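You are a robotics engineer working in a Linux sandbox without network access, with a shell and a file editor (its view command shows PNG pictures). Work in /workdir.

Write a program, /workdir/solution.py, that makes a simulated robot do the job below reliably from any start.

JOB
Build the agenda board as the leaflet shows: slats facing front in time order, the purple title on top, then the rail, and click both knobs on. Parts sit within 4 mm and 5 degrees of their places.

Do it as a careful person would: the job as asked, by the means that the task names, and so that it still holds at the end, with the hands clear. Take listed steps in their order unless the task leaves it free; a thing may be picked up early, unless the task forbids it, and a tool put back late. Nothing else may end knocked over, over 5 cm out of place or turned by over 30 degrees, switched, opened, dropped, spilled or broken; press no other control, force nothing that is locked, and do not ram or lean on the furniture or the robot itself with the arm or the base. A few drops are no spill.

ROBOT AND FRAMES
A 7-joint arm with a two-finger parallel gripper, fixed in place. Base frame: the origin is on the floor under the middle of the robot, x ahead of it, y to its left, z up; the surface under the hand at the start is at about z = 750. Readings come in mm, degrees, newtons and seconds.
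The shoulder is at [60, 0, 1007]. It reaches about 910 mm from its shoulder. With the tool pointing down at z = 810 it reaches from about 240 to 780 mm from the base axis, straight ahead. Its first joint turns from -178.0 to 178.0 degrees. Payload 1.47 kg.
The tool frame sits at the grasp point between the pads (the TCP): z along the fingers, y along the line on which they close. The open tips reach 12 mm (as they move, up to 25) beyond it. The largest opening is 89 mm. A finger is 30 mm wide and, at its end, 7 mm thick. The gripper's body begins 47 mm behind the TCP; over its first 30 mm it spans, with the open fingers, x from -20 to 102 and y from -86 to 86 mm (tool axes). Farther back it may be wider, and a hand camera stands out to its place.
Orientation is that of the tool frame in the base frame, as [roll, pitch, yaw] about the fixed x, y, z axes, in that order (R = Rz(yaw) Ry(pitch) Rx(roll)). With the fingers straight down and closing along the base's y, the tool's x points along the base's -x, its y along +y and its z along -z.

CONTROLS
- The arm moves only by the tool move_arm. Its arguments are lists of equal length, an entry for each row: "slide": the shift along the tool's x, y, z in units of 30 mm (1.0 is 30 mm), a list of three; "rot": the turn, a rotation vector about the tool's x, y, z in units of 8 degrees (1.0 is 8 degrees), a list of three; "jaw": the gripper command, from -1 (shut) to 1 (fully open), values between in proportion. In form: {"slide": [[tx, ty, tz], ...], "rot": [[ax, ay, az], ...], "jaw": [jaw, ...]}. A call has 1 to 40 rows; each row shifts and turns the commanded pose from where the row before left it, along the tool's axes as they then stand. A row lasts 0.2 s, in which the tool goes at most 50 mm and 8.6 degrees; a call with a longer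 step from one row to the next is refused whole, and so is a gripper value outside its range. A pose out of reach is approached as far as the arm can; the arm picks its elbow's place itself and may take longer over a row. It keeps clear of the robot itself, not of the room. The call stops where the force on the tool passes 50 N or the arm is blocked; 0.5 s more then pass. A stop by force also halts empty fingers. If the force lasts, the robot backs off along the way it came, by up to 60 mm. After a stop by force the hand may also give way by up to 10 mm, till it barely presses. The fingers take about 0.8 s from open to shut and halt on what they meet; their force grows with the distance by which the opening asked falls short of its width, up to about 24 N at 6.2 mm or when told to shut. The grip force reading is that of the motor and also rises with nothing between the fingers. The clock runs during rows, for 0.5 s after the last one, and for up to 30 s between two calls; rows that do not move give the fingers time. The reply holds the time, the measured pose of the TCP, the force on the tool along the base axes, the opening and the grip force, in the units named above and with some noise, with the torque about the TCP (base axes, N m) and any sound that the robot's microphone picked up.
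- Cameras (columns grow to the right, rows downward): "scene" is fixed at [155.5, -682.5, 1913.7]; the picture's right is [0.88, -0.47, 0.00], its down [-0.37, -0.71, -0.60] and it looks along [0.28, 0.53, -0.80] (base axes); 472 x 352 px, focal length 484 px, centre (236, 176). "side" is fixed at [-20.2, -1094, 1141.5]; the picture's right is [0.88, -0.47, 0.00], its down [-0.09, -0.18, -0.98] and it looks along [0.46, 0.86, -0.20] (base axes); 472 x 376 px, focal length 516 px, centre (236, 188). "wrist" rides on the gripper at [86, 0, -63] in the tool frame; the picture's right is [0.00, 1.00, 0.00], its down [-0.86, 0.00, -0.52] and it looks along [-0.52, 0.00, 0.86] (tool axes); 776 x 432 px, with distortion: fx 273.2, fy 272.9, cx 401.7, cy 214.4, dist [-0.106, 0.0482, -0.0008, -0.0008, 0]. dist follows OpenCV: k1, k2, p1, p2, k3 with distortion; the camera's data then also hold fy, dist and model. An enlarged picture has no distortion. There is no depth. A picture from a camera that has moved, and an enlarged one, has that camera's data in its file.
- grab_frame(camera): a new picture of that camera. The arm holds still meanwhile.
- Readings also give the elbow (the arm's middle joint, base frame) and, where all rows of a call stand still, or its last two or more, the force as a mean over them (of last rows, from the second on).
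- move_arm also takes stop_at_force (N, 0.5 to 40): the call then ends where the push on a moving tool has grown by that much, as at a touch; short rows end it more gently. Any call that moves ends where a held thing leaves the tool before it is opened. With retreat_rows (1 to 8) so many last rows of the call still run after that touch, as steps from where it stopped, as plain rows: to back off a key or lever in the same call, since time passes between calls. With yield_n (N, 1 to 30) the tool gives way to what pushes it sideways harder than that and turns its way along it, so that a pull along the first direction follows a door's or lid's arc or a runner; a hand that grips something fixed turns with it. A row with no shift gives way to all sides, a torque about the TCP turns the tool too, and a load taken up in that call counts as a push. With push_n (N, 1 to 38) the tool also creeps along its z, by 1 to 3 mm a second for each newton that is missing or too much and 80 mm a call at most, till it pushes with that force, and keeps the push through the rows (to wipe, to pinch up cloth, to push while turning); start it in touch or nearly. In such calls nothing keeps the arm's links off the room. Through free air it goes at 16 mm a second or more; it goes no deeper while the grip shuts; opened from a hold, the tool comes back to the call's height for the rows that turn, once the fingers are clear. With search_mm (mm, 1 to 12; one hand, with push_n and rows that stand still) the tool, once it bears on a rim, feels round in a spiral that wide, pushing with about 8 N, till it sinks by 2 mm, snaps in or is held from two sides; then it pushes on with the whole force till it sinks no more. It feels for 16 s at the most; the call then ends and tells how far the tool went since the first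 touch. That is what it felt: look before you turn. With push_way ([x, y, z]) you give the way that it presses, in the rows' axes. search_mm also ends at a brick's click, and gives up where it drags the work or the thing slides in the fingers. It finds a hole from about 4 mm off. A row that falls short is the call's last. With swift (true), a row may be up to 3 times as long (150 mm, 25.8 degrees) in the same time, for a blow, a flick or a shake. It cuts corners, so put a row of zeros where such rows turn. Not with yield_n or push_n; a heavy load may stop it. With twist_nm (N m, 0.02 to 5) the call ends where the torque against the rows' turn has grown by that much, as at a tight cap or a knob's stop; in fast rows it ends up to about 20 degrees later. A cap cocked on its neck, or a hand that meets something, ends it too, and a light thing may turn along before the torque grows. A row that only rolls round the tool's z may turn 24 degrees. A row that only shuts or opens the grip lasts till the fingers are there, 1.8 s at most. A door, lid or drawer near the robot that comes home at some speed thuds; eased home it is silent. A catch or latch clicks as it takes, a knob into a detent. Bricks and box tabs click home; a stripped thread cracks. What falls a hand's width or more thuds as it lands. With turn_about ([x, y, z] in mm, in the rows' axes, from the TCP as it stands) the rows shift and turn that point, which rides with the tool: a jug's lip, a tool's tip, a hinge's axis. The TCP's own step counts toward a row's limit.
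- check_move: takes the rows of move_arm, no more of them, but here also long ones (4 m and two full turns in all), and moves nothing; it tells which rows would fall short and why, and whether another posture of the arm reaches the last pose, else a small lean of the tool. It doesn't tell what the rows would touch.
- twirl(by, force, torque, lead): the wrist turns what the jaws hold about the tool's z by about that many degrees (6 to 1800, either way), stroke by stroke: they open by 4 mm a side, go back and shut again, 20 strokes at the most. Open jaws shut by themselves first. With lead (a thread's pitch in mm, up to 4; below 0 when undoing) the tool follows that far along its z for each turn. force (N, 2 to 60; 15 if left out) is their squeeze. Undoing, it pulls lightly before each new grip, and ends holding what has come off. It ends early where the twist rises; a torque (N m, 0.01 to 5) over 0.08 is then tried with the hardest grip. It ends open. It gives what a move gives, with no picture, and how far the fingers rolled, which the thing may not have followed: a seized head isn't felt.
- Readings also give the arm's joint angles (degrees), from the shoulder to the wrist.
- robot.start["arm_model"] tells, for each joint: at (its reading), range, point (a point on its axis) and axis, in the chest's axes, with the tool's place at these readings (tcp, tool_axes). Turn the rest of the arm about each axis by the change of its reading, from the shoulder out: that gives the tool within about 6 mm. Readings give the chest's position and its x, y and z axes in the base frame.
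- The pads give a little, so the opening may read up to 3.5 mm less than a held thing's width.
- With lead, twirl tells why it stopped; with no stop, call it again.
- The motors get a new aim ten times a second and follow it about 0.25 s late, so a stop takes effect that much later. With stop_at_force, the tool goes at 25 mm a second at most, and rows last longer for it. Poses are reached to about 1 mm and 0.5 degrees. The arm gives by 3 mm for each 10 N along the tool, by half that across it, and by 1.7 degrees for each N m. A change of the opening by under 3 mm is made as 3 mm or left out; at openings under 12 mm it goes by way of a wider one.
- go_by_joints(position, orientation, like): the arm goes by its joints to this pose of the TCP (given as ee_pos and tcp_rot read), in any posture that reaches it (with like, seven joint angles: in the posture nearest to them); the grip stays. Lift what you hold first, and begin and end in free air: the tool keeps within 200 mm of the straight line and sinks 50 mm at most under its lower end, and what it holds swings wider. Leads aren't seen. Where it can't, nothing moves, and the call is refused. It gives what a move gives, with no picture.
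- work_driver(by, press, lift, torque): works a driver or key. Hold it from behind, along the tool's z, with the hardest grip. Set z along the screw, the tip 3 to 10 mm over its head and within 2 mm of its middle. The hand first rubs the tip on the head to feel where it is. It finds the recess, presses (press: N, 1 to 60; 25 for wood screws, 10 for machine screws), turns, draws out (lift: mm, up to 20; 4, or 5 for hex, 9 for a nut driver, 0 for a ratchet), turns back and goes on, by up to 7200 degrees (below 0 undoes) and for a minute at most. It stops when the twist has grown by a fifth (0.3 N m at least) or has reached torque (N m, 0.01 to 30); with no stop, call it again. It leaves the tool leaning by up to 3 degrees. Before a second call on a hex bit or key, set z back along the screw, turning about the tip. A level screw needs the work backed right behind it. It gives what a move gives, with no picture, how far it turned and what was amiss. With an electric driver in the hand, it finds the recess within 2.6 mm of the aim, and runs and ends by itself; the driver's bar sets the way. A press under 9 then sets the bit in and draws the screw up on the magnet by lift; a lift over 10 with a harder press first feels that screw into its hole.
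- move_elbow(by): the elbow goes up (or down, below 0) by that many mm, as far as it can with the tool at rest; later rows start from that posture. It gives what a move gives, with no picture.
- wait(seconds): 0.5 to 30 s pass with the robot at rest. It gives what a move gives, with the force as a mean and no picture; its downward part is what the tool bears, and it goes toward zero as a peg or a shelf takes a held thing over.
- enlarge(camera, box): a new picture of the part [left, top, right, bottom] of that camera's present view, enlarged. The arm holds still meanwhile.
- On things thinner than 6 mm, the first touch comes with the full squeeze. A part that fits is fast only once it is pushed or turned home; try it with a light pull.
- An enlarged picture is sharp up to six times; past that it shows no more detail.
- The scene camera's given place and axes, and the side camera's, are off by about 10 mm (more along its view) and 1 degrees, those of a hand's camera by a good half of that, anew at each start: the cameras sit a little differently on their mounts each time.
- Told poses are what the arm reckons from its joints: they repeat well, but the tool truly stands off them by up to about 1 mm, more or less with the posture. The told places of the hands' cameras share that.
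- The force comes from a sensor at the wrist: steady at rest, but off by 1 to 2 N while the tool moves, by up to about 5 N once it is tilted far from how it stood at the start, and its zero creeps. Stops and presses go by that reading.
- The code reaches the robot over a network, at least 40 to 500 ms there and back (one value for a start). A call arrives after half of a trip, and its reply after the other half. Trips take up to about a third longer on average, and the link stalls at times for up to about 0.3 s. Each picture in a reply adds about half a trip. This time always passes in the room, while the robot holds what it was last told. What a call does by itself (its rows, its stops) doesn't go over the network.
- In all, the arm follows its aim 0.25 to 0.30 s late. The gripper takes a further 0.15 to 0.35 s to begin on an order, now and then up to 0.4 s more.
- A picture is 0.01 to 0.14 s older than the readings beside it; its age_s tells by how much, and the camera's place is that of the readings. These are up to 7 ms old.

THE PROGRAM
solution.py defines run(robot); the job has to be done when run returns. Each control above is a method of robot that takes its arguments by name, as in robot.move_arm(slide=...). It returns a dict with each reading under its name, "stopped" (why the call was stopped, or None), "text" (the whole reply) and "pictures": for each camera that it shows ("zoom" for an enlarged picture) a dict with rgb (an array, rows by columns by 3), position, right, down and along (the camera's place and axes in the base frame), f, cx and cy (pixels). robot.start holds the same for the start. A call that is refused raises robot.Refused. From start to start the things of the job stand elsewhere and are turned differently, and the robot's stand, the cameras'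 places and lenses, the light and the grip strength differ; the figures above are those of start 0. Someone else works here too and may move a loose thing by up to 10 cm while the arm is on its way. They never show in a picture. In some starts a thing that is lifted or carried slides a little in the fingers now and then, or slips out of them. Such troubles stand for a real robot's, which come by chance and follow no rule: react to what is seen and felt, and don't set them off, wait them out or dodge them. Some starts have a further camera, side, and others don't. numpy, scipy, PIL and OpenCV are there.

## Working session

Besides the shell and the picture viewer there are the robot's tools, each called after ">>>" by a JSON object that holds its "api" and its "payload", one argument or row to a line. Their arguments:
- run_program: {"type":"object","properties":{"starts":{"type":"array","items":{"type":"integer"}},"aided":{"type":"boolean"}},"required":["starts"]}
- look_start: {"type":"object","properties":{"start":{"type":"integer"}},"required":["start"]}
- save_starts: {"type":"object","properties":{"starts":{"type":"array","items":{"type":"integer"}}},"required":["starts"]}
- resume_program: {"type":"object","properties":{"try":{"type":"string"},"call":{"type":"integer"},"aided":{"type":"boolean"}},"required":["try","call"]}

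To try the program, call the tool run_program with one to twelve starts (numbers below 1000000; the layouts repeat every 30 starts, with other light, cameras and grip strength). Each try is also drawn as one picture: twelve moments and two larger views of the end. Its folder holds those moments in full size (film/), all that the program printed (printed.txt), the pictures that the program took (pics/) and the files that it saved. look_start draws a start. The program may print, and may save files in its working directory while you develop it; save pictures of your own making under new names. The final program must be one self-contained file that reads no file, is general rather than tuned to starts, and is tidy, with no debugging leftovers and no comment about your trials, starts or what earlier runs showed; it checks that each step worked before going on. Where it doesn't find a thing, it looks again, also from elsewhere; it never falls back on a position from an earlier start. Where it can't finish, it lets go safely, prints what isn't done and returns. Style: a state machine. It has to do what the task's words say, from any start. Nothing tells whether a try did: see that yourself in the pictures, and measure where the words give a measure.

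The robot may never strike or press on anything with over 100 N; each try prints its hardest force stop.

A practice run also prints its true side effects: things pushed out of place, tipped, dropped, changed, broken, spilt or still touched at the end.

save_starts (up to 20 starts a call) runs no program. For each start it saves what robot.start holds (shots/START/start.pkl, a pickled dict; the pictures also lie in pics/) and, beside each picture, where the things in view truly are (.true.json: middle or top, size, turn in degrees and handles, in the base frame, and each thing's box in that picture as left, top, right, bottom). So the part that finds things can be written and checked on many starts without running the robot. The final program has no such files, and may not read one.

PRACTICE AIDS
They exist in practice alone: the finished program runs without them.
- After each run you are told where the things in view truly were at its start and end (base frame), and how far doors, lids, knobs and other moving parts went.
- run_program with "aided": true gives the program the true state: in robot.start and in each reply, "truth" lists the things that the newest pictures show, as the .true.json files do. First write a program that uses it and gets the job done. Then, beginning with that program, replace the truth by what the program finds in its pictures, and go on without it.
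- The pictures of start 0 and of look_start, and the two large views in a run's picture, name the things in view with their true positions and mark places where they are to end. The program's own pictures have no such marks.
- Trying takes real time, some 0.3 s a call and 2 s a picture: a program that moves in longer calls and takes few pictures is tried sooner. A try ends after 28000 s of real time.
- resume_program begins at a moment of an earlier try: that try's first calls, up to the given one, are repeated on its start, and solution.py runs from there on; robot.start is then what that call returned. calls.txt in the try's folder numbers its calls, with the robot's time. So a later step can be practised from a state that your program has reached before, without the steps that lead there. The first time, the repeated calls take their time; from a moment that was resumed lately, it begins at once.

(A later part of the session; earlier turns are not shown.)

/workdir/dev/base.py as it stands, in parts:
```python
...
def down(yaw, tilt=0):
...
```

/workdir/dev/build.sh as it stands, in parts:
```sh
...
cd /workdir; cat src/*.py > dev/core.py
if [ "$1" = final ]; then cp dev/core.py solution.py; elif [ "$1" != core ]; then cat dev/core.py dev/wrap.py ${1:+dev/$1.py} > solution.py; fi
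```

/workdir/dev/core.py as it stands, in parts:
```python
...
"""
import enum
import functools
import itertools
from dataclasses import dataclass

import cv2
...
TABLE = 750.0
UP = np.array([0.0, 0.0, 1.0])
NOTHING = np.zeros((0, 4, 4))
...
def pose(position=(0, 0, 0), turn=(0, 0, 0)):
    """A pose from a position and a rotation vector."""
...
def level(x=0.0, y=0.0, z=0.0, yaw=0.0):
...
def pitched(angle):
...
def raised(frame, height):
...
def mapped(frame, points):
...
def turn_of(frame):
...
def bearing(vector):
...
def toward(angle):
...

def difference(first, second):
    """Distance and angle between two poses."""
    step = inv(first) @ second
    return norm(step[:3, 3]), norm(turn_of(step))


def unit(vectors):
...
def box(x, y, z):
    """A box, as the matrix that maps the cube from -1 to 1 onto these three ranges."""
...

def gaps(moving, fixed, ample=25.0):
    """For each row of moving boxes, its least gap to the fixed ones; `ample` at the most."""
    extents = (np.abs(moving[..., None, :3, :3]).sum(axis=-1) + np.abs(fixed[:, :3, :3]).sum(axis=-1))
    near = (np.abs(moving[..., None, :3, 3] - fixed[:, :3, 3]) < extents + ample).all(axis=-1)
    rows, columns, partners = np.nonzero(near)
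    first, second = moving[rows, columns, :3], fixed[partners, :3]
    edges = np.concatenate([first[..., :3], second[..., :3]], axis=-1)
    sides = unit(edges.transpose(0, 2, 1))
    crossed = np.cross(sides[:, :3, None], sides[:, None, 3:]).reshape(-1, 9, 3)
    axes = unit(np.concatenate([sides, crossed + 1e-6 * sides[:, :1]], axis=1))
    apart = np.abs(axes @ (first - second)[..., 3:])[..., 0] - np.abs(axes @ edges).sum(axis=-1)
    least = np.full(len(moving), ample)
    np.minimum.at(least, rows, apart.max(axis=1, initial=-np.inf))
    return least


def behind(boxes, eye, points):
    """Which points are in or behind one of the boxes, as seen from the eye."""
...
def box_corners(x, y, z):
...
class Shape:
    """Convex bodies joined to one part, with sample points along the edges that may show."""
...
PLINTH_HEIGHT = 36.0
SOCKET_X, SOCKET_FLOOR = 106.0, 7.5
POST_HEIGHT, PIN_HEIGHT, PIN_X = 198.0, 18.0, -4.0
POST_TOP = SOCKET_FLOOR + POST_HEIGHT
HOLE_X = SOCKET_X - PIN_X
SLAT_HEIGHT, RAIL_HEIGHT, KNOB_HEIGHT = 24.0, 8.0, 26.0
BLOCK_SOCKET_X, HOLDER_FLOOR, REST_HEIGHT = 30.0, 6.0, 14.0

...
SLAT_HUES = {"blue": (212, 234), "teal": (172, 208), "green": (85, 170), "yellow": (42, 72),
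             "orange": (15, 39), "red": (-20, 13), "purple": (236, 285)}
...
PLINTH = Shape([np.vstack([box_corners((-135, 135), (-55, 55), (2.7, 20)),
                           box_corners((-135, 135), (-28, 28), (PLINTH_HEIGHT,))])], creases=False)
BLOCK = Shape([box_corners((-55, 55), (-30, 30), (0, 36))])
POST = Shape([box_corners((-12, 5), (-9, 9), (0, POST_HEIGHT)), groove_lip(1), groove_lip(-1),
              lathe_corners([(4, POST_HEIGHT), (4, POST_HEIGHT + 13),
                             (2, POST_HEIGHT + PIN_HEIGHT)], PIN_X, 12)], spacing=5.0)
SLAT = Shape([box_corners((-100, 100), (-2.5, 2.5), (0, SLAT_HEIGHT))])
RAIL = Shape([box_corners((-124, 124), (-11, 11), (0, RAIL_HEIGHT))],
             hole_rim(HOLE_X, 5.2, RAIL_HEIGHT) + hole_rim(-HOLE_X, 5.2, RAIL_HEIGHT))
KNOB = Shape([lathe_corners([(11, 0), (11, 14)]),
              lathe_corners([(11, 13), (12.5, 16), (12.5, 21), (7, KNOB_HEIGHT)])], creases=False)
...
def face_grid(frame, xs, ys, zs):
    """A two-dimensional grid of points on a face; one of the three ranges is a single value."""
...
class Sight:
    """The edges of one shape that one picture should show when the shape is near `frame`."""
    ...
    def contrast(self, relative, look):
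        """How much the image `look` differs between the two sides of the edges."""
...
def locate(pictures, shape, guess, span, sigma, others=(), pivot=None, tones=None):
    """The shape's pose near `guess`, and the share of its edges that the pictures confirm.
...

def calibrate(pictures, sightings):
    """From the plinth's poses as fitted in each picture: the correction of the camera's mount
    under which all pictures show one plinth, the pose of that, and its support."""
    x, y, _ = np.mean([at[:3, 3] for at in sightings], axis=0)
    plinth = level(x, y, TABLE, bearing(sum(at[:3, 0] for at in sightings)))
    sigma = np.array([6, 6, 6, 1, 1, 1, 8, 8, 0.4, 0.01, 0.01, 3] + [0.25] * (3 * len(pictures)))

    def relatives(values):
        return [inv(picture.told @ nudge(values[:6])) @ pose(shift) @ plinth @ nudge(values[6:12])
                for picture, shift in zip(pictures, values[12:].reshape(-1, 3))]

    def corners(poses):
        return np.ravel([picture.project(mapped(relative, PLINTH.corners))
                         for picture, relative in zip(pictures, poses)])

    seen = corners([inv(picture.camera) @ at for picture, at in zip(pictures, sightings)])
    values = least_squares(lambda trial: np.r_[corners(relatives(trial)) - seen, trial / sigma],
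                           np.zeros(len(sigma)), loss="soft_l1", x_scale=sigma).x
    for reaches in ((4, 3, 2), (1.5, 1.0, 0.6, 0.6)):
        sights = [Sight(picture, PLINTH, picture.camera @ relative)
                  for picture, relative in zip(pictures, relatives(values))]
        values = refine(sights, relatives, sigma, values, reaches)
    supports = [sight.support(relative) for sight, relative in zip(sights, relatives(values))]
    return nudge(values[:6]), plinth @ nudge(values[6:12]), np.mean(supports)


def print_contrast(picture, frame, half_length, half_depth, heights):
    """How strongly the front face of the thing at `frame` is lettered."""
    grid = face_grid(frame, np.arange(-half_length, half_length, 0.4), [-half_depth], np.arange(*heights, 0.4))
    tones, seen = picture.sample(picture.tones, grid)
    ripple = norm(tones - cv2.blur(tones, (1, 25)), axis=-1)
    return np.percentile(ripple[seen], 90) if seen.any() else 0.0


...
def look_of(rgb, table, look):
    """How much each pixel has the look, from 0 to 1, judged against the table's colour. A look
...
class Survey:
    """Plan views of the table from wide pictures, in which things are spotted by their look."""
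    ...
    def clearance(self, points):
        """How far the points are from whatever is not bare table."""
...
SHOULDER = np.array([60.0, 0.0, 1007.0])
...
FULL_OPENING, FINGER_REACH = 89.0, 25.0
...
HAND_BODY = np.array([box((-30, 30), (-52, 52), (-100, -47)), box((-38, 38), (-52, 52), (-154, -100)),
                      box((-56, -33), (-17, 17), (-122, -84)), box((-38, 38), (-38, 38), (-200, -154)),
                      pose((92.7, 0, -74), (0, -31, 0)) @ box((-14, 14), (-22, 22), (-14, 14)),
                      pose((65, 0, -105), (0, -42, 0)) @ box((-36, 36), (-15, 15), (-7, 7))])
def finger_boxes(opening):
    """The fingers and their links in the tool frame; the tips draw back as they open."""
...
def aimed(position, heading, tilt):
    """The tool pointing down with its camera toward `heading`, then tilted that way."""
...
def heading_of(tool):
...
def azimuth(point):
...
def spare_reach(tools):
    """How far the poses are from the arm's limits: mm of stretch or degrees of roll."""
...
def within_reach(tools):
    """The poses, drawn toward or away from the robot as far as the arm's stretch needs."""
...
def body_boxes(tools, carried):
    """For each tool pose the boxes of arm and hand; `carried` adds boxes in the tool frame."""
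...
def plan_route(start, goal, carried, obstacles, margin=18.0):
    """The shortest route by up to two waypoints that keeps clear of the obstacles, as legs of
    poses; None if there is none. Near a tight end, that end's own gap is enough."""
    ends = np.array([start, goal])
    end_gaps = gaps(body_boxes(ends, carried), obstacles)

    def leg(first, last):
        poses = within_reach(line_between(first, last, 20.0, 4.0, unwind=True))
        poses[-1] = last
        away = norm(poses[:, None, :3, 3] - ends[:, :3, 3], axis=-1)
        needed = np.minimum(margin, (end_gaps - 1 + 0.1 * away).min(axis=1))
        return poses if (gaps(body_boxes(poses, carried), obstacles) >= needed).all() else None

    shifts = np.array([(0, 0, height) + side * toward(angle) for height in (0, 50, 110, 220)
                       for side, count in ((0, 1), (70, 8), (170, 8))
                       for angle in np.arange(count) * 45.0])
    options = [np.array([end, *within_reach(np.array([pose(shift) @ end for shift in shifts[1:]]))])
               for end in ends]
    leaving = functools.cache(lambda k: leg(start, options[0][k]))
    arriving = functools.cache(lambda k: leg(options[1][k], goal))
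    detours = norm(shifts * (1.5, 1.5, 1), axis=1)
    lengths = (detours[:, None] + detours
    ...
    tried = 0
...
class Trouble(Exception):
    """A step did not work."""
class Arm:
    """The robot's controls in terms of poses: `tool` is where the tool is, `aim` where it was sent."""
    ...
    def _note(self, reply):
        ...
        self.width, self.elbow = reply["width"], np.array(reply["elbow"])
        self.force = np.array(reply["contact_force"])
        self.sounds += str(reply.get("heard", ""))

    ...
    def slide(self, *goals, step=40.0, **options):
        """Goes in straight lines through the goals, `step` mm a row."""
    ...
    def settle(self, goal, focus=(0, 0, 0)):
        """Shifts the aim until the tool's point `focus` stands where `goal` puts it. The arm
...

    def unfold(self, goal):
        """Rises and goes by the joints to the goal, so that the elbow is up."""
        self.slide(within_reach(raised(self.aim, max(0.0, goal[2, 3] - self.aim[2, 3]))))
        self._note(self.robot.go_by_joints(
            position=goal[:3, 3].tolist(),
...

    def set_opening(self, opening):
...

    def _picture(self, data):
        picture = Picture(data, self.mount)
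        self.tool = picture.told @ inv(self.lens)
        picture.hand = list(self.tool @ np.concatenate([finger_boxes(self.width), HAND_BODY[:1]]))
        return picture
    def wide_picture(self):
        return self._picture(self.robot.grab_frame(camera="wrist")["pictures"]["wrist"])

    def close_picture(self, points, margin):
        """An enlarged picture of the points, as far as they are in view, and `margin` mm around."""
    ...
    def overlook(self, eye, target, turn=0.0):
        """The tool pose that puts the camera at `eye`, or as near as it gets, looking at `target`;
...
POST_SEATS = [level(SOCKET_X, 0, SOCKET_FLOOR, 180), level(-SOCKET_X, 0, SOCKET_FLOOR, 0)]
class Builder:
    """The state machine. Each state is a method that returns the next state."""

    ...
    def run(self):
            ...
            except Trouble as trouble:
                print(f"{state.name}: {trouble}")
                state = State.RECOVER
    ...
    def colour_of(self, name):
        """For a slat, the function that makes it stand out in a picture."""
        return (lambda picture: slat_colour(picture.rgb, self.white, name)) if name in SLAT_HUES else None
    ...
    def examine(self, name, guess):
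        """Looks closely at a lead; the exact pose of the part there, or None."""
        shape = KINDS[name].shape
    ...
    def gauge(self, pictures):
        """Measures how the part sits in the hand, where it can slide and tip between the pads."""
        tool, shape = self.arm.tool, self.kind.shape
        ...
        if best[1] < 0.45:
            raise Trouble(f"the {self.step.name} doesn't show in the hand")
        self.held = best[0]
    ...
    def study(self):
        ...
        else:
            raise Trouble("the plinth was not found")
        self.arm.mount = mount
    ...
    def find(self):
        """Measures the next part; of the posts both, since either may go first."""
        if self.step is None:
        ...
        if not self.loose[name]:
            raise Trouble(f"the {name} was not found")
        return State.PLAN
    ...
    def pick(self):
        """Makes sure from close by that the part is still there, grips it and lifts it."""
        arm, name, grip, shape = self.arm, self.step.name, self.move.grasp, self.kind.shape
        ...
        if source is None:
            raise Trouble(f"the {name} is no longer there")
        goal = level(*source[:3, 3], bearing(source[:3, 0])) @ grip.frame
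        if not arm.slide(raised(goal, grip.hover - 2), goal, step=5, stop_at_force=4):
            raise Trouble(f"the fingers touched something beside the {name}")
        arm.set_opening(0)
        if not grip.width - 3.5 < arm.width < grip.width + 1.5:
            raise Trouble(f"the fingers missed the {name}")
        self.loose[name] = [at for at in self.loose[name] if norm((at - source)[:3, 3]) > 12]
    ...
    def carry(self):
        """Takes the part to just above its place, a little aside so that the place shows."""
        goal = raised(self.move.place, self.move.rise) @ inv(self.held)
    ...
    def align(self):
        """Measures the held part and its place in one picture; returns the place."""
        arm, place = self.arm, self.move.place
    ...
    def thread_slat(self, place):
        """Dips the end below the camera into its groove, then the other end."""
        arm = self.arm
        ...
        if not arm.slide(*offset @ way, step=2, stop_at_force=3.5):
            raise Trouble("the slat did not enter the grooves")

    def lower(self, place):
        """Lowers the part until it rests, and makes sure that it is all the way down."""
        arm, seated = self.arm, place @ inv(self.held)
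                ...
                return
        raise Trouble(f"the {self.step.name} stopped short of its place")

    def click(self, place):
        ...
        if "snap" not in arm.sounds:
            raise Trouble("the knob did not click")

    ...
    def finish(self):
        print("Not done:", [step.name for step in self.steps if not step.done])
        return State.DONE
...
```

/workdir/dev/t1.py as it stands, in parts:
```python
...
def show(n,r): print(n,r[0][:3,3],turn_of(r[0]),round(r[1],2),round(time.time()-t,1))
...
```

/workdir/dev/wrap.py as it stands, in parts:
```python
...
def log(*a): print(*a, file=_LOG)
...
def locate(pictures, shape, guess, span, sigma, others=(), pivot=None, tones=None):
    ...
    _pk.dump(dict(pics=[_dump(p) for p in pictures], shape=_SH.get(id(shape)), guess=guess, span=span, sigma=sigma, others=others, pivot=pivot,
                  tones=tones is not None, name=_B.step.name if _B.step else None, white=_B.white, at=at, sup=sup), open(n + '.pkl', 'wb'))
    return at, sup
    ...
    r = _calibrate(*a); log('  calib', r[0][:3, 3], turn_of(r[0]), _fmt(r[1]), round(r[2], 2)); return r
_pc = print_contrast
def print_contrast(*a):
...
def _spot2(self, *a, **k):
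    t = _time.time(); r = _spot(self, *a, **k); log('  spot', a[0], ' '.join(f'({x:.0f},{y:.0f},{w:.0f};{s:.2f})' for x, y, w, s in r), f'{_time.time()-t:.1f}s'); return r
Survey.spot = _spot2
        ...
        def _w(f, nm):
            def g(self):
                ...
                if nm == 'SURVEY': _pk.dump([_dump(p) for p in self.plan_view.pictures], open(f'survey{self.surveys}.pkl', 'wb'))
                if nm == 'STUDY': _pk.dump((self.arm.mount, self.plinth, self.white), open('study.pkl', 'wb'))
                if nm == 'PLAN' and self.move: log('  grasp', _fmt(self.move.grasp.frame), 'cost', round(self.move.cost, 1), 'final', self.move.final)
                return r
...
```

```bash
cd /workdir; cat > src/f_grasps.py <<'E'


# -------------------------------------------------------------------------------- grasps

@dataclass(eq=False)
class Grasp:
    frame: np.ndarray       # the tool's pose in the part's frame
    width: float            # the part's width between the fingers
    opening: float          # the opening with which the fingers come and go
    hover: float            # the rise of the tool at which the fingers are clear of the part
    cost: float


def grasp(shape, heading, tilt, offset, lowest, width, opening, cost):
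    """A grasp `offset` mm toward the camera, with the fingers' lowest corner at height `lowest`."""
    depth = FINGER_REACH * np.cos(np.radians(tilt)) + 15 * abs(np.sin(np.radians(tilt)))
    frame = aimed(offset * toward(heading) + (lowest + depth) * UP, heading, tilt)
    return Grasp(frame, width, opening, shape.high[2] - lowest + 9, cost)


@dataclass(eq=False)
class Kind:
    shape: Shape
    grasps: list            # the grasps in which the part can be put into its place
    fetching: list          # those that only serve to bring it to where it is grasped anew
    symmetries: tuple       # the turns about the vertical under which the part stays the same
    lift: float             # the rise that takes it clear of where it lay
    peek: tuple             # the shift (toward the camera, across, up) that bares its place
    doubt: tuple            # how far a lead may be off: along, across and in its turn
    proof: float            # the support with which a picture has to confirm it


POSTS = Kind(POST, [grasp(POST, heading, tilt, 0, POST_HEIGHT - 38, width, width + 16, cost)
                    for heading, width in ((0, 18), (90, 24), (180, 18), (270, 24))
                    for tilt, cost in ((0, 0.5), (10, 0), (20, 0), (28, 0.5), (35, 1.5))],
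             [], (0,), 39, (-40, 0, 16), (30, 30, 24), 0.62)
SLATS = Kind(SLAT, [grasp(SLAT, heading, tilt, offset, 5, 5, 18, cost) for heading in (0, 180)
                    for tilt, offset, cost in ((20, 8, 0), (25, 18, 1), (16, 2, 1.5))],
             [grasp(SLAT, heading, tilt, offset, 5, 5, 18, -offset / 50) for heading in (0, 180)
              for tilt in (0, 10, 20, 30, 40) for offset in (0, -25, -48)],
             (0,), 34, (0, 0, 0), (50, 15, 7), 0.45)
RAILS = Kind(RAIL, [grasp(RAIL, 0, tilt, offset, -6, 22, 40, cost)
                    for tilt, offset, cost in ((20, 30, 0), (30, 30, 1), (10, 42, 2))],
             [], (0, 180), 32, (0, 28, 0), (25, 20, 7), 0.45)
KNOBS = Kind(KNOB, [grasp(KNOB, 0, tilt, 0, 3.5, 25, 42, cost)
                    for tilt, cost in ((10, 0.5), (20, 0), (30, 1), (38, 3))],
             [], tuple(range(0, 360, 15)), 45, (-28, 0, 0), (22, 22, 0), 0.55)
KINDS = {"post": POSTS, "rail": RAILS, "knob": KNOBS, **dict.fromkeys(SLAT_HUES, SLATS)}


def strain(tools, opening, obstacles, clutter):
    """A cost for tool poses near the arm's limits or near obstacles; infinite if impossible.
    Clutter is known only roughly, so it rules nothing out."""
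    spare = spare_reach(tools)
    if spare < 0:
        return np.inf
    body = body_boxes(tools, finger_boxes(opening))
    gap = gaps(body, obstacles).min()
    if gap < 2.5:
        return np.inf
    return 30 / (spare + 6) + 8 / gap + 0.3 * (12 - gaps(body, clutter, 12.0).min())


def easiest(kind, grip, at, rise, obstacles, clutter=NOTHING):
    """Of the poses that are the same to the part as `at`, the one at which the arm has the
    least strain in that grasp, from there up to `rise` above it; and that strain."""
    heights = np.linspace(0, max(rise, grip.hover), 2 + int(rise / 50))
    poses = [at @ level(yaw=turn) for turn in kind.symmetries]
    costs = [strain(np.array([raised(frame, height) for height in heights]) @ grip.frame,
                    grip.opening, obstacles, clutter) for frame in poses]
    return poses[np.argmin(costs)], min(costs)
E
cat > src/g_builder.py <<'E'


# ------------------------------------------------------------------------------- builder

class State(enum.Enum):
    SURVEY = enum.auto()
    STUDY = enum.auto()
    FIND = enum.auto()
    PLAN = enum.auto()
    PICK = enum.auto()
    GAUGE = enum.auto()
    CARRY = enum.auto()
    INSERT = enum.auto()
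    RELEASE = enum.auto()
    CHECK = enum.auto()
    SET_DOWN = enum.auto()
    RECOVER = enum.auto()
    FINISH = enum.auto()
    DONE = enum.auto()


@dataclass(eq=False)
class Step:
    name: str
    seat: np.ndarray        # where the part belongs, in the plinth's frame
    done: bool = False

    @property
    def rise(self):
        """The height above the seat from which the part is put in."""
        top = PLINTH_HEIGHT if self.name == "post" else POST_TOP + PIN_HEIGHT
        return top + 9 - self.seat[2, 3]


@dataclass(eq=False)
class Move:
    """One part's way in one grasp."""
    grasp: Grasp
    source: np.ndarray
    direct: bool            # false where the part is only set down to be grasped anew
    place: np.ndarray = None


def leaflet_steps(plinth):
    """The steps in the leaflet's order; of two like parts the farther one comes first."""
    seats = sorted(POST_SEATS, key=lambda seat: -norm((plinth @ seat)[:3, 3] - SHOULDER))
    return [*[Step("post", seat) for seat in seats],
            *[Step(name, level(z=PLINTH_HEIGHT + k * SLAT_HEIGHT)) for k, name in enumerate(SLAT_HUES)],
            Step("rail", level(z=POST_TOP)),
            *[Step("knob", seat @ level(PIN_X, 0, POST_HEIGHT + RAIL_HEIGHT)) for seat in seats]]


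TABLE_BOX = box((0, 1400), (-1000, 1000), (TABLE - 100, TABLE))
LOW_THINGS = raised(TABLE_BOX, 30)
EYE_HEIGHT, SURVEY_HEIGHT, FARTHEST = 1135.0, 1260.0, 900.0
SURVEY_EYES = [((470, -210), (470, 290)), ((560, -330), (400, 30), (560, 400)),
               ((620, -100), (380, -300), (620, 220), (330, 420))]
STUDY_VIEWS = [((0, -190), 40), ((150, 0), -100), ((0, 190), -40), ((-150, 0), 100)]
NEUTRAL = aimed((450, 50, 1150), 0, 20)
REGRASP_COST = 5.0
PATIENCE = 7


class Builder:
    """The state machine. Each state is a method that returns the next state."""

    def __init__(self, robot):
        self.arm = Arm(robot)
        self.steps = leaflet_steps(np.eye(4))
        self.plan_view = self.plinth = None
        self.plinth_seen = False
        self.table_edge = np.inf
        self.leads = {name: [] for name in KINDS}      # where parts are thought to be
        self.loose = {name: [] for name in KINDS}      # measured poses of parts yet to be used
        self.move = None
        self.held = None                               # the part's pose in the tool frame
        self.clear_height = 0.0                        # where the last descent began
        self.surveys = self.setbacks = 0
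        self.troubled = None

    def run(self):
        state = State.SURVEY
        while state is not State.DONE:
            try:
                state = getattr(self, state.name.lower())()
            except (Trouble, self.arm.robot.Refused) as trouble:
                print(f"{state.name}: {trouble}")
                self.troubled, self.setbacks = state, self.setbacks + 1
                state = State.RECOVER if self.setbacks < PATIENCE + 3 else State.FINISH

    # What is known

    @property
    def step(self):
        return next((step for step in self.steps if not step.done), None)

    @property
    def kind(self):
        return KINDS[self.step.name]

    def needed(self, name):
        return sum(step.name == name and not step.done for step in self.steps)

    def built(self, plinth):
        """The boxes of the parts that are in place."""
        return np.concatenate([NOTHING, *[plinth @ step.seat @ KINDS[step.name].shape.boxes
                                          for step in self.steps if step.done]])

    def things(self, besides=None):
        """The boxes of the board and of the free posts, but for the part at `besides`."""
        if self.plinth is None:
            return NOTHING
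        standing = [(KINDS[step.name].shape, self.plinth @ step.seat) for step in self.steps if step.done]
        free = self.needed("post") - (self.held is not None)
        standing += [(POST, at) for at in (self.loose["post"] + self.leads["post"])[:max(free, 0)]]
        return np.concatenate([self.plinth @ PLINTH.boxes, *[
            at @ shape.boxes for shape, at in standing
            if besides is None or difference(at, besides)[0] > 6]])

    def obstacles(self, floor=TABLE_BOX, besides=None):
        wall = box((0, 1400), (min(self.table_edge + 15, 1000), 1400), (0, 2000))
        return np.concatenate([[floor, wall], self.things(besides)])

    def travel(self, goal):
        load = NOTHING if self.held is None else self.held @ self.kind.shape.boxes
        self.arm.travel(goal, self.obstacles(LOW_THINGS), load)

    # Looking

    def view(self, eye, target, turn=0.0):
        """The tool pose for that view, moved away from the wall where it comes too near."""
        tool = self.arm.overlook(eye, target, turn)
        body = body_boxes(tool[None], finger_boxes(FULL_OPENING))[0]
        leftmost = (body[:, 1, 3] + np.abs(body[:, 1, :3]).sum(axis=1)).max()
        return level(y=min(0.0, self.table_edge - 15 - leftmost)) @ tool

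    def look_at(self, shape, at, margin, way):
        """A close picture of the shape from a place with a free view, if possible toward `way`."""
        points, middle = mapped(at, shape.points[::5]), mapped(at, shape.middle)
        distance = 120 if shape is SLAT else 80
        eyes = [middle + distance * toward(way + turn) + (EYE_HEIGHT - middle[2]) * UP
                for turn in (0, 35, -35, 70, -70, 110, -110)]
        others = self.things(besides=at)
        hidden = [behind(others, eye, points).mean() + 0.04 * k for k, eye in enumerate(eyes)]
        self.arm.set_opening(FULL_OPENING)
        self.travel(self.view(eyes[np.argmin(hidden)], middle))
        return self.arm.close_picture(mapped(at, shape.corners), margin)

    def tones_of(self, name):
        """For a slat, the function that makes it stand out in a picture."""
        if name in SLAT_HUES:
            return lambda picture: look_of(picture.rgb, self.plan_view.colour, name)
        return None

    def measure(self, picture, guess, span=(4, 4, 3), turns=(0,)):
        """The exact pose of the step's part, upright near `guess`; None if it doesn't show."""
        name, kind, others = self.step.name, self.kind, self.things(besides=guess)
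        along, sideways, spin = np.minimum(span, kind.doubt)
        at, support = max((locate([picture], kind.shape, guess @ level(yaw=turn),
                                  (along, sideways, 0, 0, 0, spin), (along, sideways, 0.7, 0.2, 0.2, spin),
                                  others, tones=self.tones_of(name)) for turn in turns),
                          key=lambda result: result[1])
        if kind in (SLATS, KNOBS):
            look = look_of(picture.rgb, self.plan_view.colour, "black" if kind is KNOBS else name)
            if Sight(picture, kind.shape, at, others).contrast(inv(picture.camera) @ at, look) < 0.3:
                return None
        return at if support > kind.proof else None

    def examine(self, lead):
        """Looks closely at a lead; the exact pose of the part there, or None."""
        kind = self.kind
        if kind is not SLATS:
            picture = self.look_at(kind.shape, lead, 35, azimuth(lead[:3, 3]) + 180)
            return self.measure(picture, lead, kind.doubt, (0, 180) if kind is POSTS else (0,))
        first = None
        for _ in range(2):
            picture = self.look_at(SLAT, lead, 45, bearing(-lead[:3, 1]))
            at = self.measure(picture, lead, kind.doubt)
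            if at is None:
                break
            if print_contrast(picture, at, 70, SLAT.high[1], (6, 18)) > 0.08:
                return at
            first, lead = at if first is None else first, at @ level(yaw=180)
        return first

    def in_front(self, at):
        """Points of the step's part at that pose that lie on the camera's side of the fingers."""
        points = mapped(at, self.kind.shape.points)
        return points[(points - self.arm.tool[:3, 3]) @ toward(heading_of(self.arm.tool)) > -14]

    def measure_held(self, pictures, others=()):
        """Measures how the part sits in the hand, where it can slide and tip between the pads."""
        tool, kind = self.arm.tool, self.kind
        pivot = aimed(tool[:3, 3], heading_of(tool), 0)
        best = self.held, 0.0
        for span, sigma in (((0, 1.2, 0, 0, 0, 0), (2, 1, 2, 0.2, 2, 0.3)),
                            ((14, 0, 22, 0, 12, 0), (6, 1, 8, 0.2, 6, 0.3))):
            at, support = locate(pictures, kind.shape, tool @ self.held, span, sigma, others, pivot,
                                 self.tones_of(self.step.name))
            if support > best[1] + 0.12:
                best = inv(tool) @ at, support
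            if support > 0.8:
                break
        if best[1] < 0.45:
            raise Trouble(f"the {self.step.name} doesn't show in the hand")
        self.held = best[0]

    def underside(self):
        return mapped(self.arm.tool @ self.held, self.kind.shape.corners)[:, 2].min()

    def keep_height(self, underside):
        """Rises by as much as the held part has sunk below that height."""
        if underside - self.underside() > 3:
            self.arm.slide(within_reach(raised(self.arm.aim, underside - self.underside())), step=10)

    # Finding the things

    def survey(self):
        """Takes wide pictures of the whole table, from other places each time."""
        pictures = []
        self.arm.set_opening(FULL_OPENING)
        for x, y in SURVEY_EYES[self.surveys % len(SURVEY_EYES)]:
            view = self.view(np.array([x, y, SURVEY_HEIGHT]), np.array([x + 110.0, y, TABLE]))
            if self.surveys or pictures:
                self.travel(view)
            else:
                self.arm.unfold(view)
            pictures.append(self.arm.wide_picture())
        self.plan_view = Survey(pictures, self.built(self.plinth))
        self.table_edge = max(self.plan_view.edge, self.table_edge if self.surveys else 0.0)
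        self.surveys += 1
        if not self.plinth_seen:
            return State.STUDY
        self.spot_parts()
        return State.FIND

    def spotted(self, look, z, *patch):
        """The best few patches of that look that the arm can get to."""
        return [at for at in self.plan_view.spot(look, TABLE + z, *patch)
                if norm(at[:2, 3]) < FARTHEST][:3 + (look == "black")]

    def spot_parts(self):
        """Takes leads for the parts that are still needed from the newest survey."""
        for name in filter(self.needed, KINDS):
            if name == "post":
                leads = [block @ level(yaw=turn) @ level(-BLOCK_SOCKET_X, 0, HOLDER_FLOOR)
                         for block in self.spotted("wood", 30, 110, 60, 6, 12) for turn in (0, 180)]
            elif name == "rail":
                leads = [raised(at, REST_HEIGHT) for at in self.spotted("metal", 22, 248, 22, 5, 10)]
            elif name == "knob":
                leads = self.spotted("black", 15, 17, 17, 12, 14)
            else:
                leads = [raised(at, HOLDER_FLOOR) @ level(yaw=180 * (at[:2, 1] @ at[:2, 3] < 0))
                         for at in self.spotted(name, 27, 200, 6, 9, 10)]
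            self.leads[name] = self.loose[name] + [
                at for at in leads if (np.abs((inv(self.plinth) @ at)[:2, 3]) > PLINTH.high[:2]).any()]
            self.loose[name] = []

    def circle_plinth(self, guess):
        """Pictures from all sides with the plinth's pose in each, as far as they show it."""
        pictures, sightings = [], []
        for side, turn in STUDY_VIEWS:
            eye = mapped(guess, (*side, EYE_HEIGHT + 10 - TABLE))
            self.travel(self.view(eye, guess[:3, 3], turn))
            span = 28 if sightings else 42
            picture = self.arm.close_picture(mapped(guess, PLINTH.corners), span + 7)
            at, support = locate([picture], PLINTH, guess, (span, span, 0, 0, 0, 7),
                                 (20, 20, 6, 1, 1, 6), self.built(guess))
            if support < 0.45:
                break
            pictures, sightings = pictures + [picture], sightings + [at]
            guess = mean_level(sightings)
        return pictures, sightings

    def study(self):
        """Measures the plinth, tells its front by the lettering, and calibrates the camera."""
        begun = self.steps[0].done
        for guess in [self.plinth] * begun + self.spotted("dark", 22, 270, 110, 6, 14):
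            pictures, sightings = self.circle_plinth(guess)
            if len(pictures) == len(STUDY_VIEWS):
                mount, plinth, support = calibrate(pictures, sightings, self.built(sightings[0]))
                if support > 0.7:
                    break
        else:
            raise Trouble("the plinth was not found")
        self.arm.mount = mount
        for picture in pictures + self.plan_view.pictures:
            picture.camera = picture.told @ mount
        ways = [plinth, plinth @ level(yaw=180)]
        if begun:
            self.plinth = max(ways, key=lambda way: way[:3, 0] @ self.plinth[:3, 0])
        else:
            self.plinth = max(ways, key=lambda way: max(
                print_contrast(picture, way, 80, PLINTH.high[1], (4, 16)) for picture in pictures))
            self.steps = leaflet_steps(self.plinth)
        self.plinth_seen = True
        self.plan_view = Survey(self.plan_view.pictures, self.built(self.plinth))
        self.spot_parts()
        return State.FIND

    def find(self):
        """Measures the next part; of the posts both, since either may go first."""
        if self.arm.twisted:
            self.travel(NEUTRAL)
            self.arm.unfold(NEUTRAL)
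        name = self.step.name
        leads, loose = self.leads[name], self.loose[name]
        while leads and len(loose) < (self.needed(name) if name == "post" else 1):
            at = self.examine(leads[0])
            leads.pop(0)
            if at is not None and all(difference(at, other)[0] > 15 for other in loose):
                loose.append(at)
        if not loose:
            raise Trouble(f"the {name} was not found")
        return State.PLAN

    # Moving a part

    def placing(self, grip, besides=None):
        """The part's pose in its place that suits the grasp best, and the strain there."""
        return easiest(self.kind, grip, self.plinth @ self.step.seat, self.step.rise,
                       self.obstacles(besides=besides))

    def plan(self):
        """Chooses the part and the grasp, and whether it has to be grasped anew on the way."""
        kind, options = self.kind, []
        for at in self.loose[self.step.name]:
            clutter = self.plan_view.clutter(at[:3, 3]) if kind is KNOBS else NOTHING
            placing = {grip: self.placing(grip, at)[1] for grip in kind.grasps}
            detour = REGRASP_COST + min(grip.cost + cost for grip, cost in placing.items())
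            for grip in kind.grasps + kind.fetching:
                source, cost = easiest(kind, grip, at, kind.lift, self.obstacles(besides=at), clutter)
                onward = placing.get(grip, np.inf)
                options.append((grip.cost + cost + min(onward, detour), Move(grip, source, onward < detour)))
        cost, self.move = min(options, key=lambda option: option[0])
        if cost == np.inf:
            raise Trouble(f"the {self.step.name} or its place is out of reach")
        return State.PICK

    def pick(self):
        """Makes sure from close by that the part is still there, grips it and lifts it."""
        arm, name, move, grip = self.arm, self.step.name, self.move, self.move.grasp
        arm.set_opening(grip.opening)
        self.travel(raised(move.source @ grip.frame, max(grip.hover, self.kind.lift)))
        self.clear_height = arm.aim[2, 3]
        source = self.measure(arm.close_picture(self.in_front(move.source), 10), move.source)
        if source is None:
            raise Trouble(f"the {name} is no longer there")
        goal = level(*source[:3, 3], bearing(source[:3, 0])) @ grip.frame
        if not arm.slide(raised(goal, grip.hover - 2), goal, step=5, stop_at_force=4):
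            raise Trouble(f"the fingers touched something beside the {name}")
        arm.set_opening(0)
        if not grip.width - 3.5 < arm.width < grip.width + 1.5:
            raise Trouble(f"the fingers missed the {name}")
        error = inv(arm.tool) @ source @ grip.frame
        if not arm.slide(raised(arm.aim, self.kind.lift), step=5, stop_at_force=12):
            raise Trouble(f"the {name} {'slipped out' if arm.empty else 'did not come free'}")
        self.held = pose(error[:3, 3] * (1, 0, 1), turn_of(error) * (0, 1, 0)) @ inv(grip.frame)
        self.loose[name] = [at for at in self.loose[name] if difference(at, source)[0] > 12]
        move.source = source
        return State.GAUGE

    def gauge(self):
        """Looks at the part in the hand, and lifts it further if it has slid down."""
        underside = self.underside()
        self.measure_held([self.arm.close_picture(self.in_front(self.arm.tool @ self.held), 18)])
        self.keep_height(underside)
        return State.CARRY if self.move.direct else State.SET_DOWN

    def carry(self):
        """Takes the part to just above its place, a little aside so that the place shows."""
        move, grip = self.move, self.move.grasp
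        if max(difference(inv(self.held), grip.frame)) > 4:
            grip = replace(grip, frame=inv(self.held))
        move.place, cost = self.placing(grip)
        if cost == np.inf:
            move.direct = False
            return State.SET_DOWN
        goal = raised(move.place, self.step.rise) @ inv(self.held)
        heading, (forward, sideways, up) = heading_of(goal), self.kind.peek
        sideways *= np.sign(toward(heading + 90) @ (SHOULDER - goal[:3, 3]))
        shift = forward * toward(heading) + sideways * toward(heading + 90) + up * UP
        self.travel(within_reach(pose(shift) @ goal))
        self.clear_height = goal[2, 3]
        return State.INSERT

    def align(self):
        """Measures the held part and its place in one picture; returns the place."""
        arm, place, underside = self.arm, self.move.place, self.underside()
        if self.kind is POSTS:
            shape, anchor = PLINTH, self.plinth
            points = mapped(place, box_corners((-30, 30), (-56, 56), (12,)))
        else:
            ahead = place[:3, 3] + 20 * toward(heading_of(arm.tool))
            shape, anchor = POST, min((self.plinth @ seat for seat in POST_SEATS),
                                      key=lambda at: norm(at[:2, 3] - ahead[:2]))
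            points = mapped(anchor, box_corners((-12, 12), (-9, 9), (POST_HEIGHT, POST.high[2])))
        carried = self.in_front(arm.tool @ self.held)
        reach = norm(carried - arm.tool[:3, 3], axis=1)
        picture = arm.close_picture(np.vstack([points, carried[reach > reach.max() - 18]]), 5)
        self.measure_held([picture, arm.close_picture(carried, 10)] if reach.max() > 60 else [picture])
        others = [*arm.tool @ self.held @ self.kind.shape.boxes,
                  *(self.things(besides=anchor) if shape is POST else ())]
        middle = points.mean(axis=0)
        at, support = locate([picture], shape, anchor, (5, 5, 0, 0, 0, 0), (4, 4, 0.7, 0.1, 0.1, 0.5),
                             others, level(*middle))
        if support < 0.45:
            self.plinth_seen = self.troubled is not State.INSERT
            raise Trouble("the board doesn't show where it was")
        self.keep_height(underside)
        return pose(mapped(at @ inv(anchor), middle) - middle) @ place

    def insert(self):
        """Puts the part into its place."""
        arm, place = self.arm, self.align()
        if self.kind is SLATS:
            self.thread_slat(place)
        else:
            above = raised(place, self.step.rise - 5) @ inv(self.held)
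            self.approach(raised(above, 5), above)
            arm.settle(above, self.held[:3, 3])
        self.lower(place)
        if self.kind is KNOBS:
            self.click(place)
        return State.RELEASE

    def approach(self, *goals):
        if not self.arm.slide(*goals, step=5, stop_at_force=4):
            raise Trouble(f"the {self.step.name} was stopped above its place")

    def thread_slat(self, place):
        """Dips the end below the camera into its groove, then the other end."""
        arm = self.arm
        side = np.sign(place[:3, 0] @ toward(heading_of(arm.tool)))
        corner = level(side * SLAT.high[0])
        mouth = raised(place, POST_TOP + TABLE - place[2, 3]) @ corner

        def tipped(forward, height, pitch):
            return mouth @ level(side * forward, 0, height) @ pitched(side * pitch) @ inv(self.held @ corner)

        start = tipped(-2.5, 4, 4)
        self.approach(start)
        arm.settle(start, (self.held @ corner)[:3, 3])
        way = [tipped(-2.5, -7, 4), tipped(1, -8, 4), tipped(1, -9, 0), tipped(0, -12, 0)]
        if not arm.slide(*arm.aim @ inv(start) @ way, step=2, stop_at_force=3.5):
            raise Trouble("the slat did not enter the grooves")

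    def lower(self, place):
        """Lowers the part until it rests, and makes sure that it is all the way down."""
        arm, seated = self.arm, (place @ inv(self.held))[2, 3]
        for force, allowed in ((5, 2.5), (9, 7)):
            arm.slide(raised(arm.aim, seated - arm.tool[2, 3] - 2), step=5, stop_at_force=force)
            if arm.empty:
                raise Trouble(f"the {self.step.name} slipped out")
            if arm.tool[2, 3] - seated < allowed:
                return
        raise Trouble(f"the {self.step.name} stopped short of its place")

    def click(self, place):
        """Presses the knob home, harder if no click is heard."""
        arm = self.arm
        arm.sounds = ""
        for force in (19, 32):
            if arm.slide(raised(arm.aim, -force - 3), step=2, stop_at_force=force):
                arm.slide(raised(arm.aim, arm.tool[2, 3] - arm.aim[2, 3]), step=4)
            if "snap" in arm.sounds:
                return
        raise Trouble("the knob did not click")

    def let_go(self, at, rise):
        """Opens the fingers and rises clear of the part, which is then thought to be at `at`."""
        arm, grip = self.arm, self.move.grasp
        arm.set_opening(grip.opening)
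        self.held = None
        self.leads[self.step.name].insert(0, at)
        arm.slide(raised(arm.aim, max(grip.hover, rise)), step=20)

    def release(self):
        """Lets go, once a picture shows that the part has not tipped in the fingers."""
        arm = self.arm
        if self.kind in (POSTS, RAILS):
            picture = arm.close_picture(self.in_front(arm.tool @ self.held), 18)
            self.measure_held([picture], self.things())
            if (arm.tool @ self.held)[2, 2] < np.cos(np.radians(3.5)):
                raise Trouble(f"the {self.step.name} has tipped on its way in")
        self.let_go(self.move.place, self.step.rise)
        return State.CHECK

    def check(self):
        """Looks at the board from the front: the part has to show in its place."""
        step, place = self.step, self.plinth @ self.step.seat
        front = bearing(-self.plinth[:3, 1])
        step.done = any(self.measure(self.look_at(self.kind.shape, place, 15, front + turn), place)
                        is not None for turn in (0, 45, -45))
        self.leads[step.name].pop(0)
        if not step.done:
            raise Trouble(f"the {step.name} is not in its place")
        self.setbacks, self.troubled = 0, None
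        return State.FINISH if self.step is None else State.FIND

    def free_spot(self):
        """A bare spot of the table where the held part can stand and be grasped for its place."""
        kind, obstacles = self.kind, self.obstacles()
        grips = [replace(self.move.grasp, frame=inv(self.held)),
                 min(kind.grasps, key=lambda grip: grip.cost + self.placing(grip)[1])]
        spots = np.array([level(x, y, TABLE, yaw) for x in range(300, 621, 40)
                          for y in range(-360, 361, 40) for yaw in range(0, 360, 30)])
        outline = np.array([mapped(spot, kind.shape.points[::12]) for spot in spots])
        room = self.plan_view.clearance(outline).min(axis=1)
        cost, spot = min(((200 / free + difference(spot, self.plinth)[0] / 300
                           + sum(easiest(kind, grip, spot, kind.lift + 15, obstacles)[1] for grip in grips),
                           spot) for spot, free in zip(spots, room) if free > 25),
                         key=lambda option: option[0], default=(np.inf, None))
        if cost == np.inf:
            raise Trouble("there is no free spot on the table")
        return spot

    def set_down(self):
        """Stands the part on the table, or puts it back if it is still over where it was."""
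        arm, place = self.arm, self.move.source
        still_there = norm((arm.tool @ self.held - place)[:2, 3]) < 8 and self.move.direct
        if not still_there:
            if self.kind is not RAILS:
                place = self.free_spot()
            self.travel(raised(place, self.kind.lift + 15) @ inv(self.held))
            self.gauge()
        self.clear_height = arm.aim[2, 3]
        self.approach(raised(place, self.kind.lift) @ inv(self.held))
        self.lower(place)
        self.let_go(place, 0)
        self.setbacks += 1
        return self.next_try()

    # When something goes wrong

    def next_try(self):
        if self.setbacks > PATIENCE:
            return State.FINISH
        name = self.step.name
        self.leads[name][:0], self.loose[name] = self.loose[name], []
        return State.FIND if self.plinth_seen and self.leads[name] else State.SURVEY

    def recover(self):
        """Draws the hand back and takes the step up again where that makes sense."""
        arm = self.arm
        if self.held is not None and arm.empty:
            at_board = self.troubled in (State.INSERT, State.RELEASE)
            self.let_go(self.move.place if at_board else self.move.source, 0)
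            if at_board and self.kind is not KNOBS:
                arm.rise_to(self.clear_height)
                return State.CHECK
        if self.held is None and self.move is not None:
            arm.set_opening(max(arm.opening, self.move.grasp.opening))
        arm.rise_to(self.clear_height)
        if self.held is None:
            return self.next_try()
        worth_retrying = self.plinth_seen and self.troubled is not State.GAUGE and self.setbacks % 3
        return State.GAUGE if worth_retrying else State.SET_DOWN

    def finish(self):
        """Leaves the hand empty and clear, and tells what is not done."""
        missing = [step.name for step in self.steps if not step.done]
        print("Not done: " + ", ".join(missing) if missing else "The agenda board is built.")
        if self.held is not None:
            with contextlib.suppress(self.arm.robot.Refused):
                self.arm.slide(raised(self.arm.aim, TABLE - self.underside()), step=5, stop_at_force=5)
                self.let_go(self.arm.tool @ self.held, 60)
        return State.DONE


def run(robot):
    Builder(robot).run()
E
python3 - <<'E'
import re
def sub(f,a,b,n=1):
    s=open(f).read(); assert a in s,(f,a); open(f,'w').write(s.replace(a,b) if n==0 else s.replace(a,b,n))
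A='src/a_geometry.py'
sub(A,'import enum\n','import contextlib\nimport enum\n')
sub(A,'import dataclass\n','import dataclass, replace\n')
sub(A,'def difference(first, second):','''def mean_level(frames):
    """The level pose on the table in the middle of those given."""
    mean = np.mean(frames, axis=0)
    return level(*mean[:2, 3], TABLE, bearing(mean[:3, 0]))


def difference(first, second):''')
sub(A,'def gaps(moving','''def grown(boxes, margin):
    boxes = np.array(boxes)
    boxes[:, :3, :3] *= 1 + margin / norm(boxes[:, :3, :3], axis=1, keepdims=True)
    return boxes


def gaps(moving''')
sub(A,'HOLE_X = SOCKET_X - PIN_X\n','HOLE_X = SOCKET_X - PIN_X\nPOST_SEATS = [level(SOCKET_X, 0, SOCKET_FLOOR, 180), level(-SOCKET_X, 0, SOCKET_FLOOR, 0)]\n')
sub(A,'BLOCK = Shape([box_corners((-55, 55), (-30, 30), (0, 36))])\n','')
B='src/b_vision.py'
sub(B,'def calibrate(pictures, sightings):','def calibrate(pictures, sightings, others):')
sub(B,'''    x, y, _ = np.mean([at[:3, 3] for at in sightings], axis=0)
    plinth = level(x, y, TABLE, bearing(sum(at[:3, 0] for at in sightings)))
''','    plinth = mean_level(sightings)\n')
sub(B,'Sight(picture, PLINTH, picture.camera @ relative)','Sight(picture, PLINTH, picture.camera @ relative, others)')
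sub(B,'''    """How strongly the front face of the thing at `frame` is lettered."""
    grid = face_grid(frame, np.arange(-half_length, half_length, 0.4), [-half_depth], np.arange(*heights, 0.4))
''','''    """How strongly the front face of the thing at `frame` is lettered; 0 if it doesn't show."""
    if unit(mapped(inv(frame), picture.camera[:3, 3]) + (0, half_depth, 0))[1] > -0.12:
        return 0.0
    grid = face_grid(frame, np.arange(-half_length, half_length, 0.4), [-half_depth],
                     np.arange(*heights, 0.4))
''')
D='src/d_motion.py'
sub(D,'''    shifts = np.array([(0, 0, height) + side * toward(angle) for height in (0, 50, 110, 220)
                       for side, count in ((0, 1), (70, 8), (170, 8))
                       for angle in np.arange(count) * 45.0])''','''    shifts = np.array([(0, 0, height) + side * toward(90 + angle) for height in (0, 50, 110, 220)
                       for side, count in ((0, 1), (70, 5), (170, 5))
                       for angle in np.arange(count) * 45.0])''')
sub(D,'''    poses; None if there is none. Near a tight end, that end's own gap is enough."""''','''    poses; None if there is none. Near a tight end, that end's own gap is enough. No detour
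    leads toward the back of the table, where the leaflet stands."""''')
Ea='src/e_arm.py'
sub(Ea,'''        self.force = np.array(reply["contact_force"])
''','''        self.empty = self.width < 1.5
        self.twisted = abs(reply["joint angles"][2]) > 60
''')
sub(Ea,'''        self.slide(within_reach(raised(self.aim, max(0.0, goal[2, 3] - self.aim[2, 3]))))
''','''        self.rise_to(goal[2, 3])
''')
sub(Ea,'''    def unfold(self, goal):''','''    def rise_to(self, height):
        if height > self.aim[2, 3] + 1:
            self.slide(within_reach(raised(self.aim, height - self.aim[2, 3])), step=20)

    def unfold(self, goal):''')
sub(Ea,'''    def _picture(self, data):''','''    def _picture(self, data, margin=0.0):''')
sub(Ea,'''        picture.hand = list(self.tool @ np.concatenate([finger_boxes(self.width), HAND_BODY[:1]]))''','''        picture.hand = list(self.tool @ grown([*finger_boxes(self.width), HAND_BODY[0]], margin))''')
sub(Ea,'["pictures"]["wrist"])\n\n    def close','["pictures"]["wrist"], 6.0)\n\n    def close')
G='src/g_builder.py'
sub(G,'''        if underside - self.underside() > 3:
            self.arm.slide(within_reach(raised(self.arm.aim, underside - self.underside())), step=10)''','''        sunk = underside - self.underside()
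        if sunk > 3:
            self.arm.rise_to(self.arm.aim[2, 3] + sunk)''')
W='dev/wrap.py'
sub(W,'white=_B.white','white=_B.plan_view.colour')
sub(W,"' '.join(f'({x:.0f},{y:.0f},{w:.0f};{s:.2f})' for x, y, w, s in r)","' '.join(f'({p[0,3]:.0f},{p[1,3]:.0f},{bearing(p[:3,0]):.0f})' for p in r[:5])")
sub(W,'self.plinth, self.white)','self.plinth, self.plan_view.colour)')
sub(W,"'cost', round(self.move.cost, 1), 'final', self.move.final)","'direct', self.move.direct)")
sub(W,"_pc = print_contrast","""_con = Sight.contrast
def _con2(*a):
    r = _con(*a); log('  contrast', round(float(r), 2)); return r
Sight.contrast = _con2
_pc = print_contrast""")
E
dev/build.sh; python3 -c "import ast;ast.parse(open('solution.py').read())"; python3 -m pyflakes dev/core.py 2>&1 | head
```

```text
python3.13: No module named pyflakes
```

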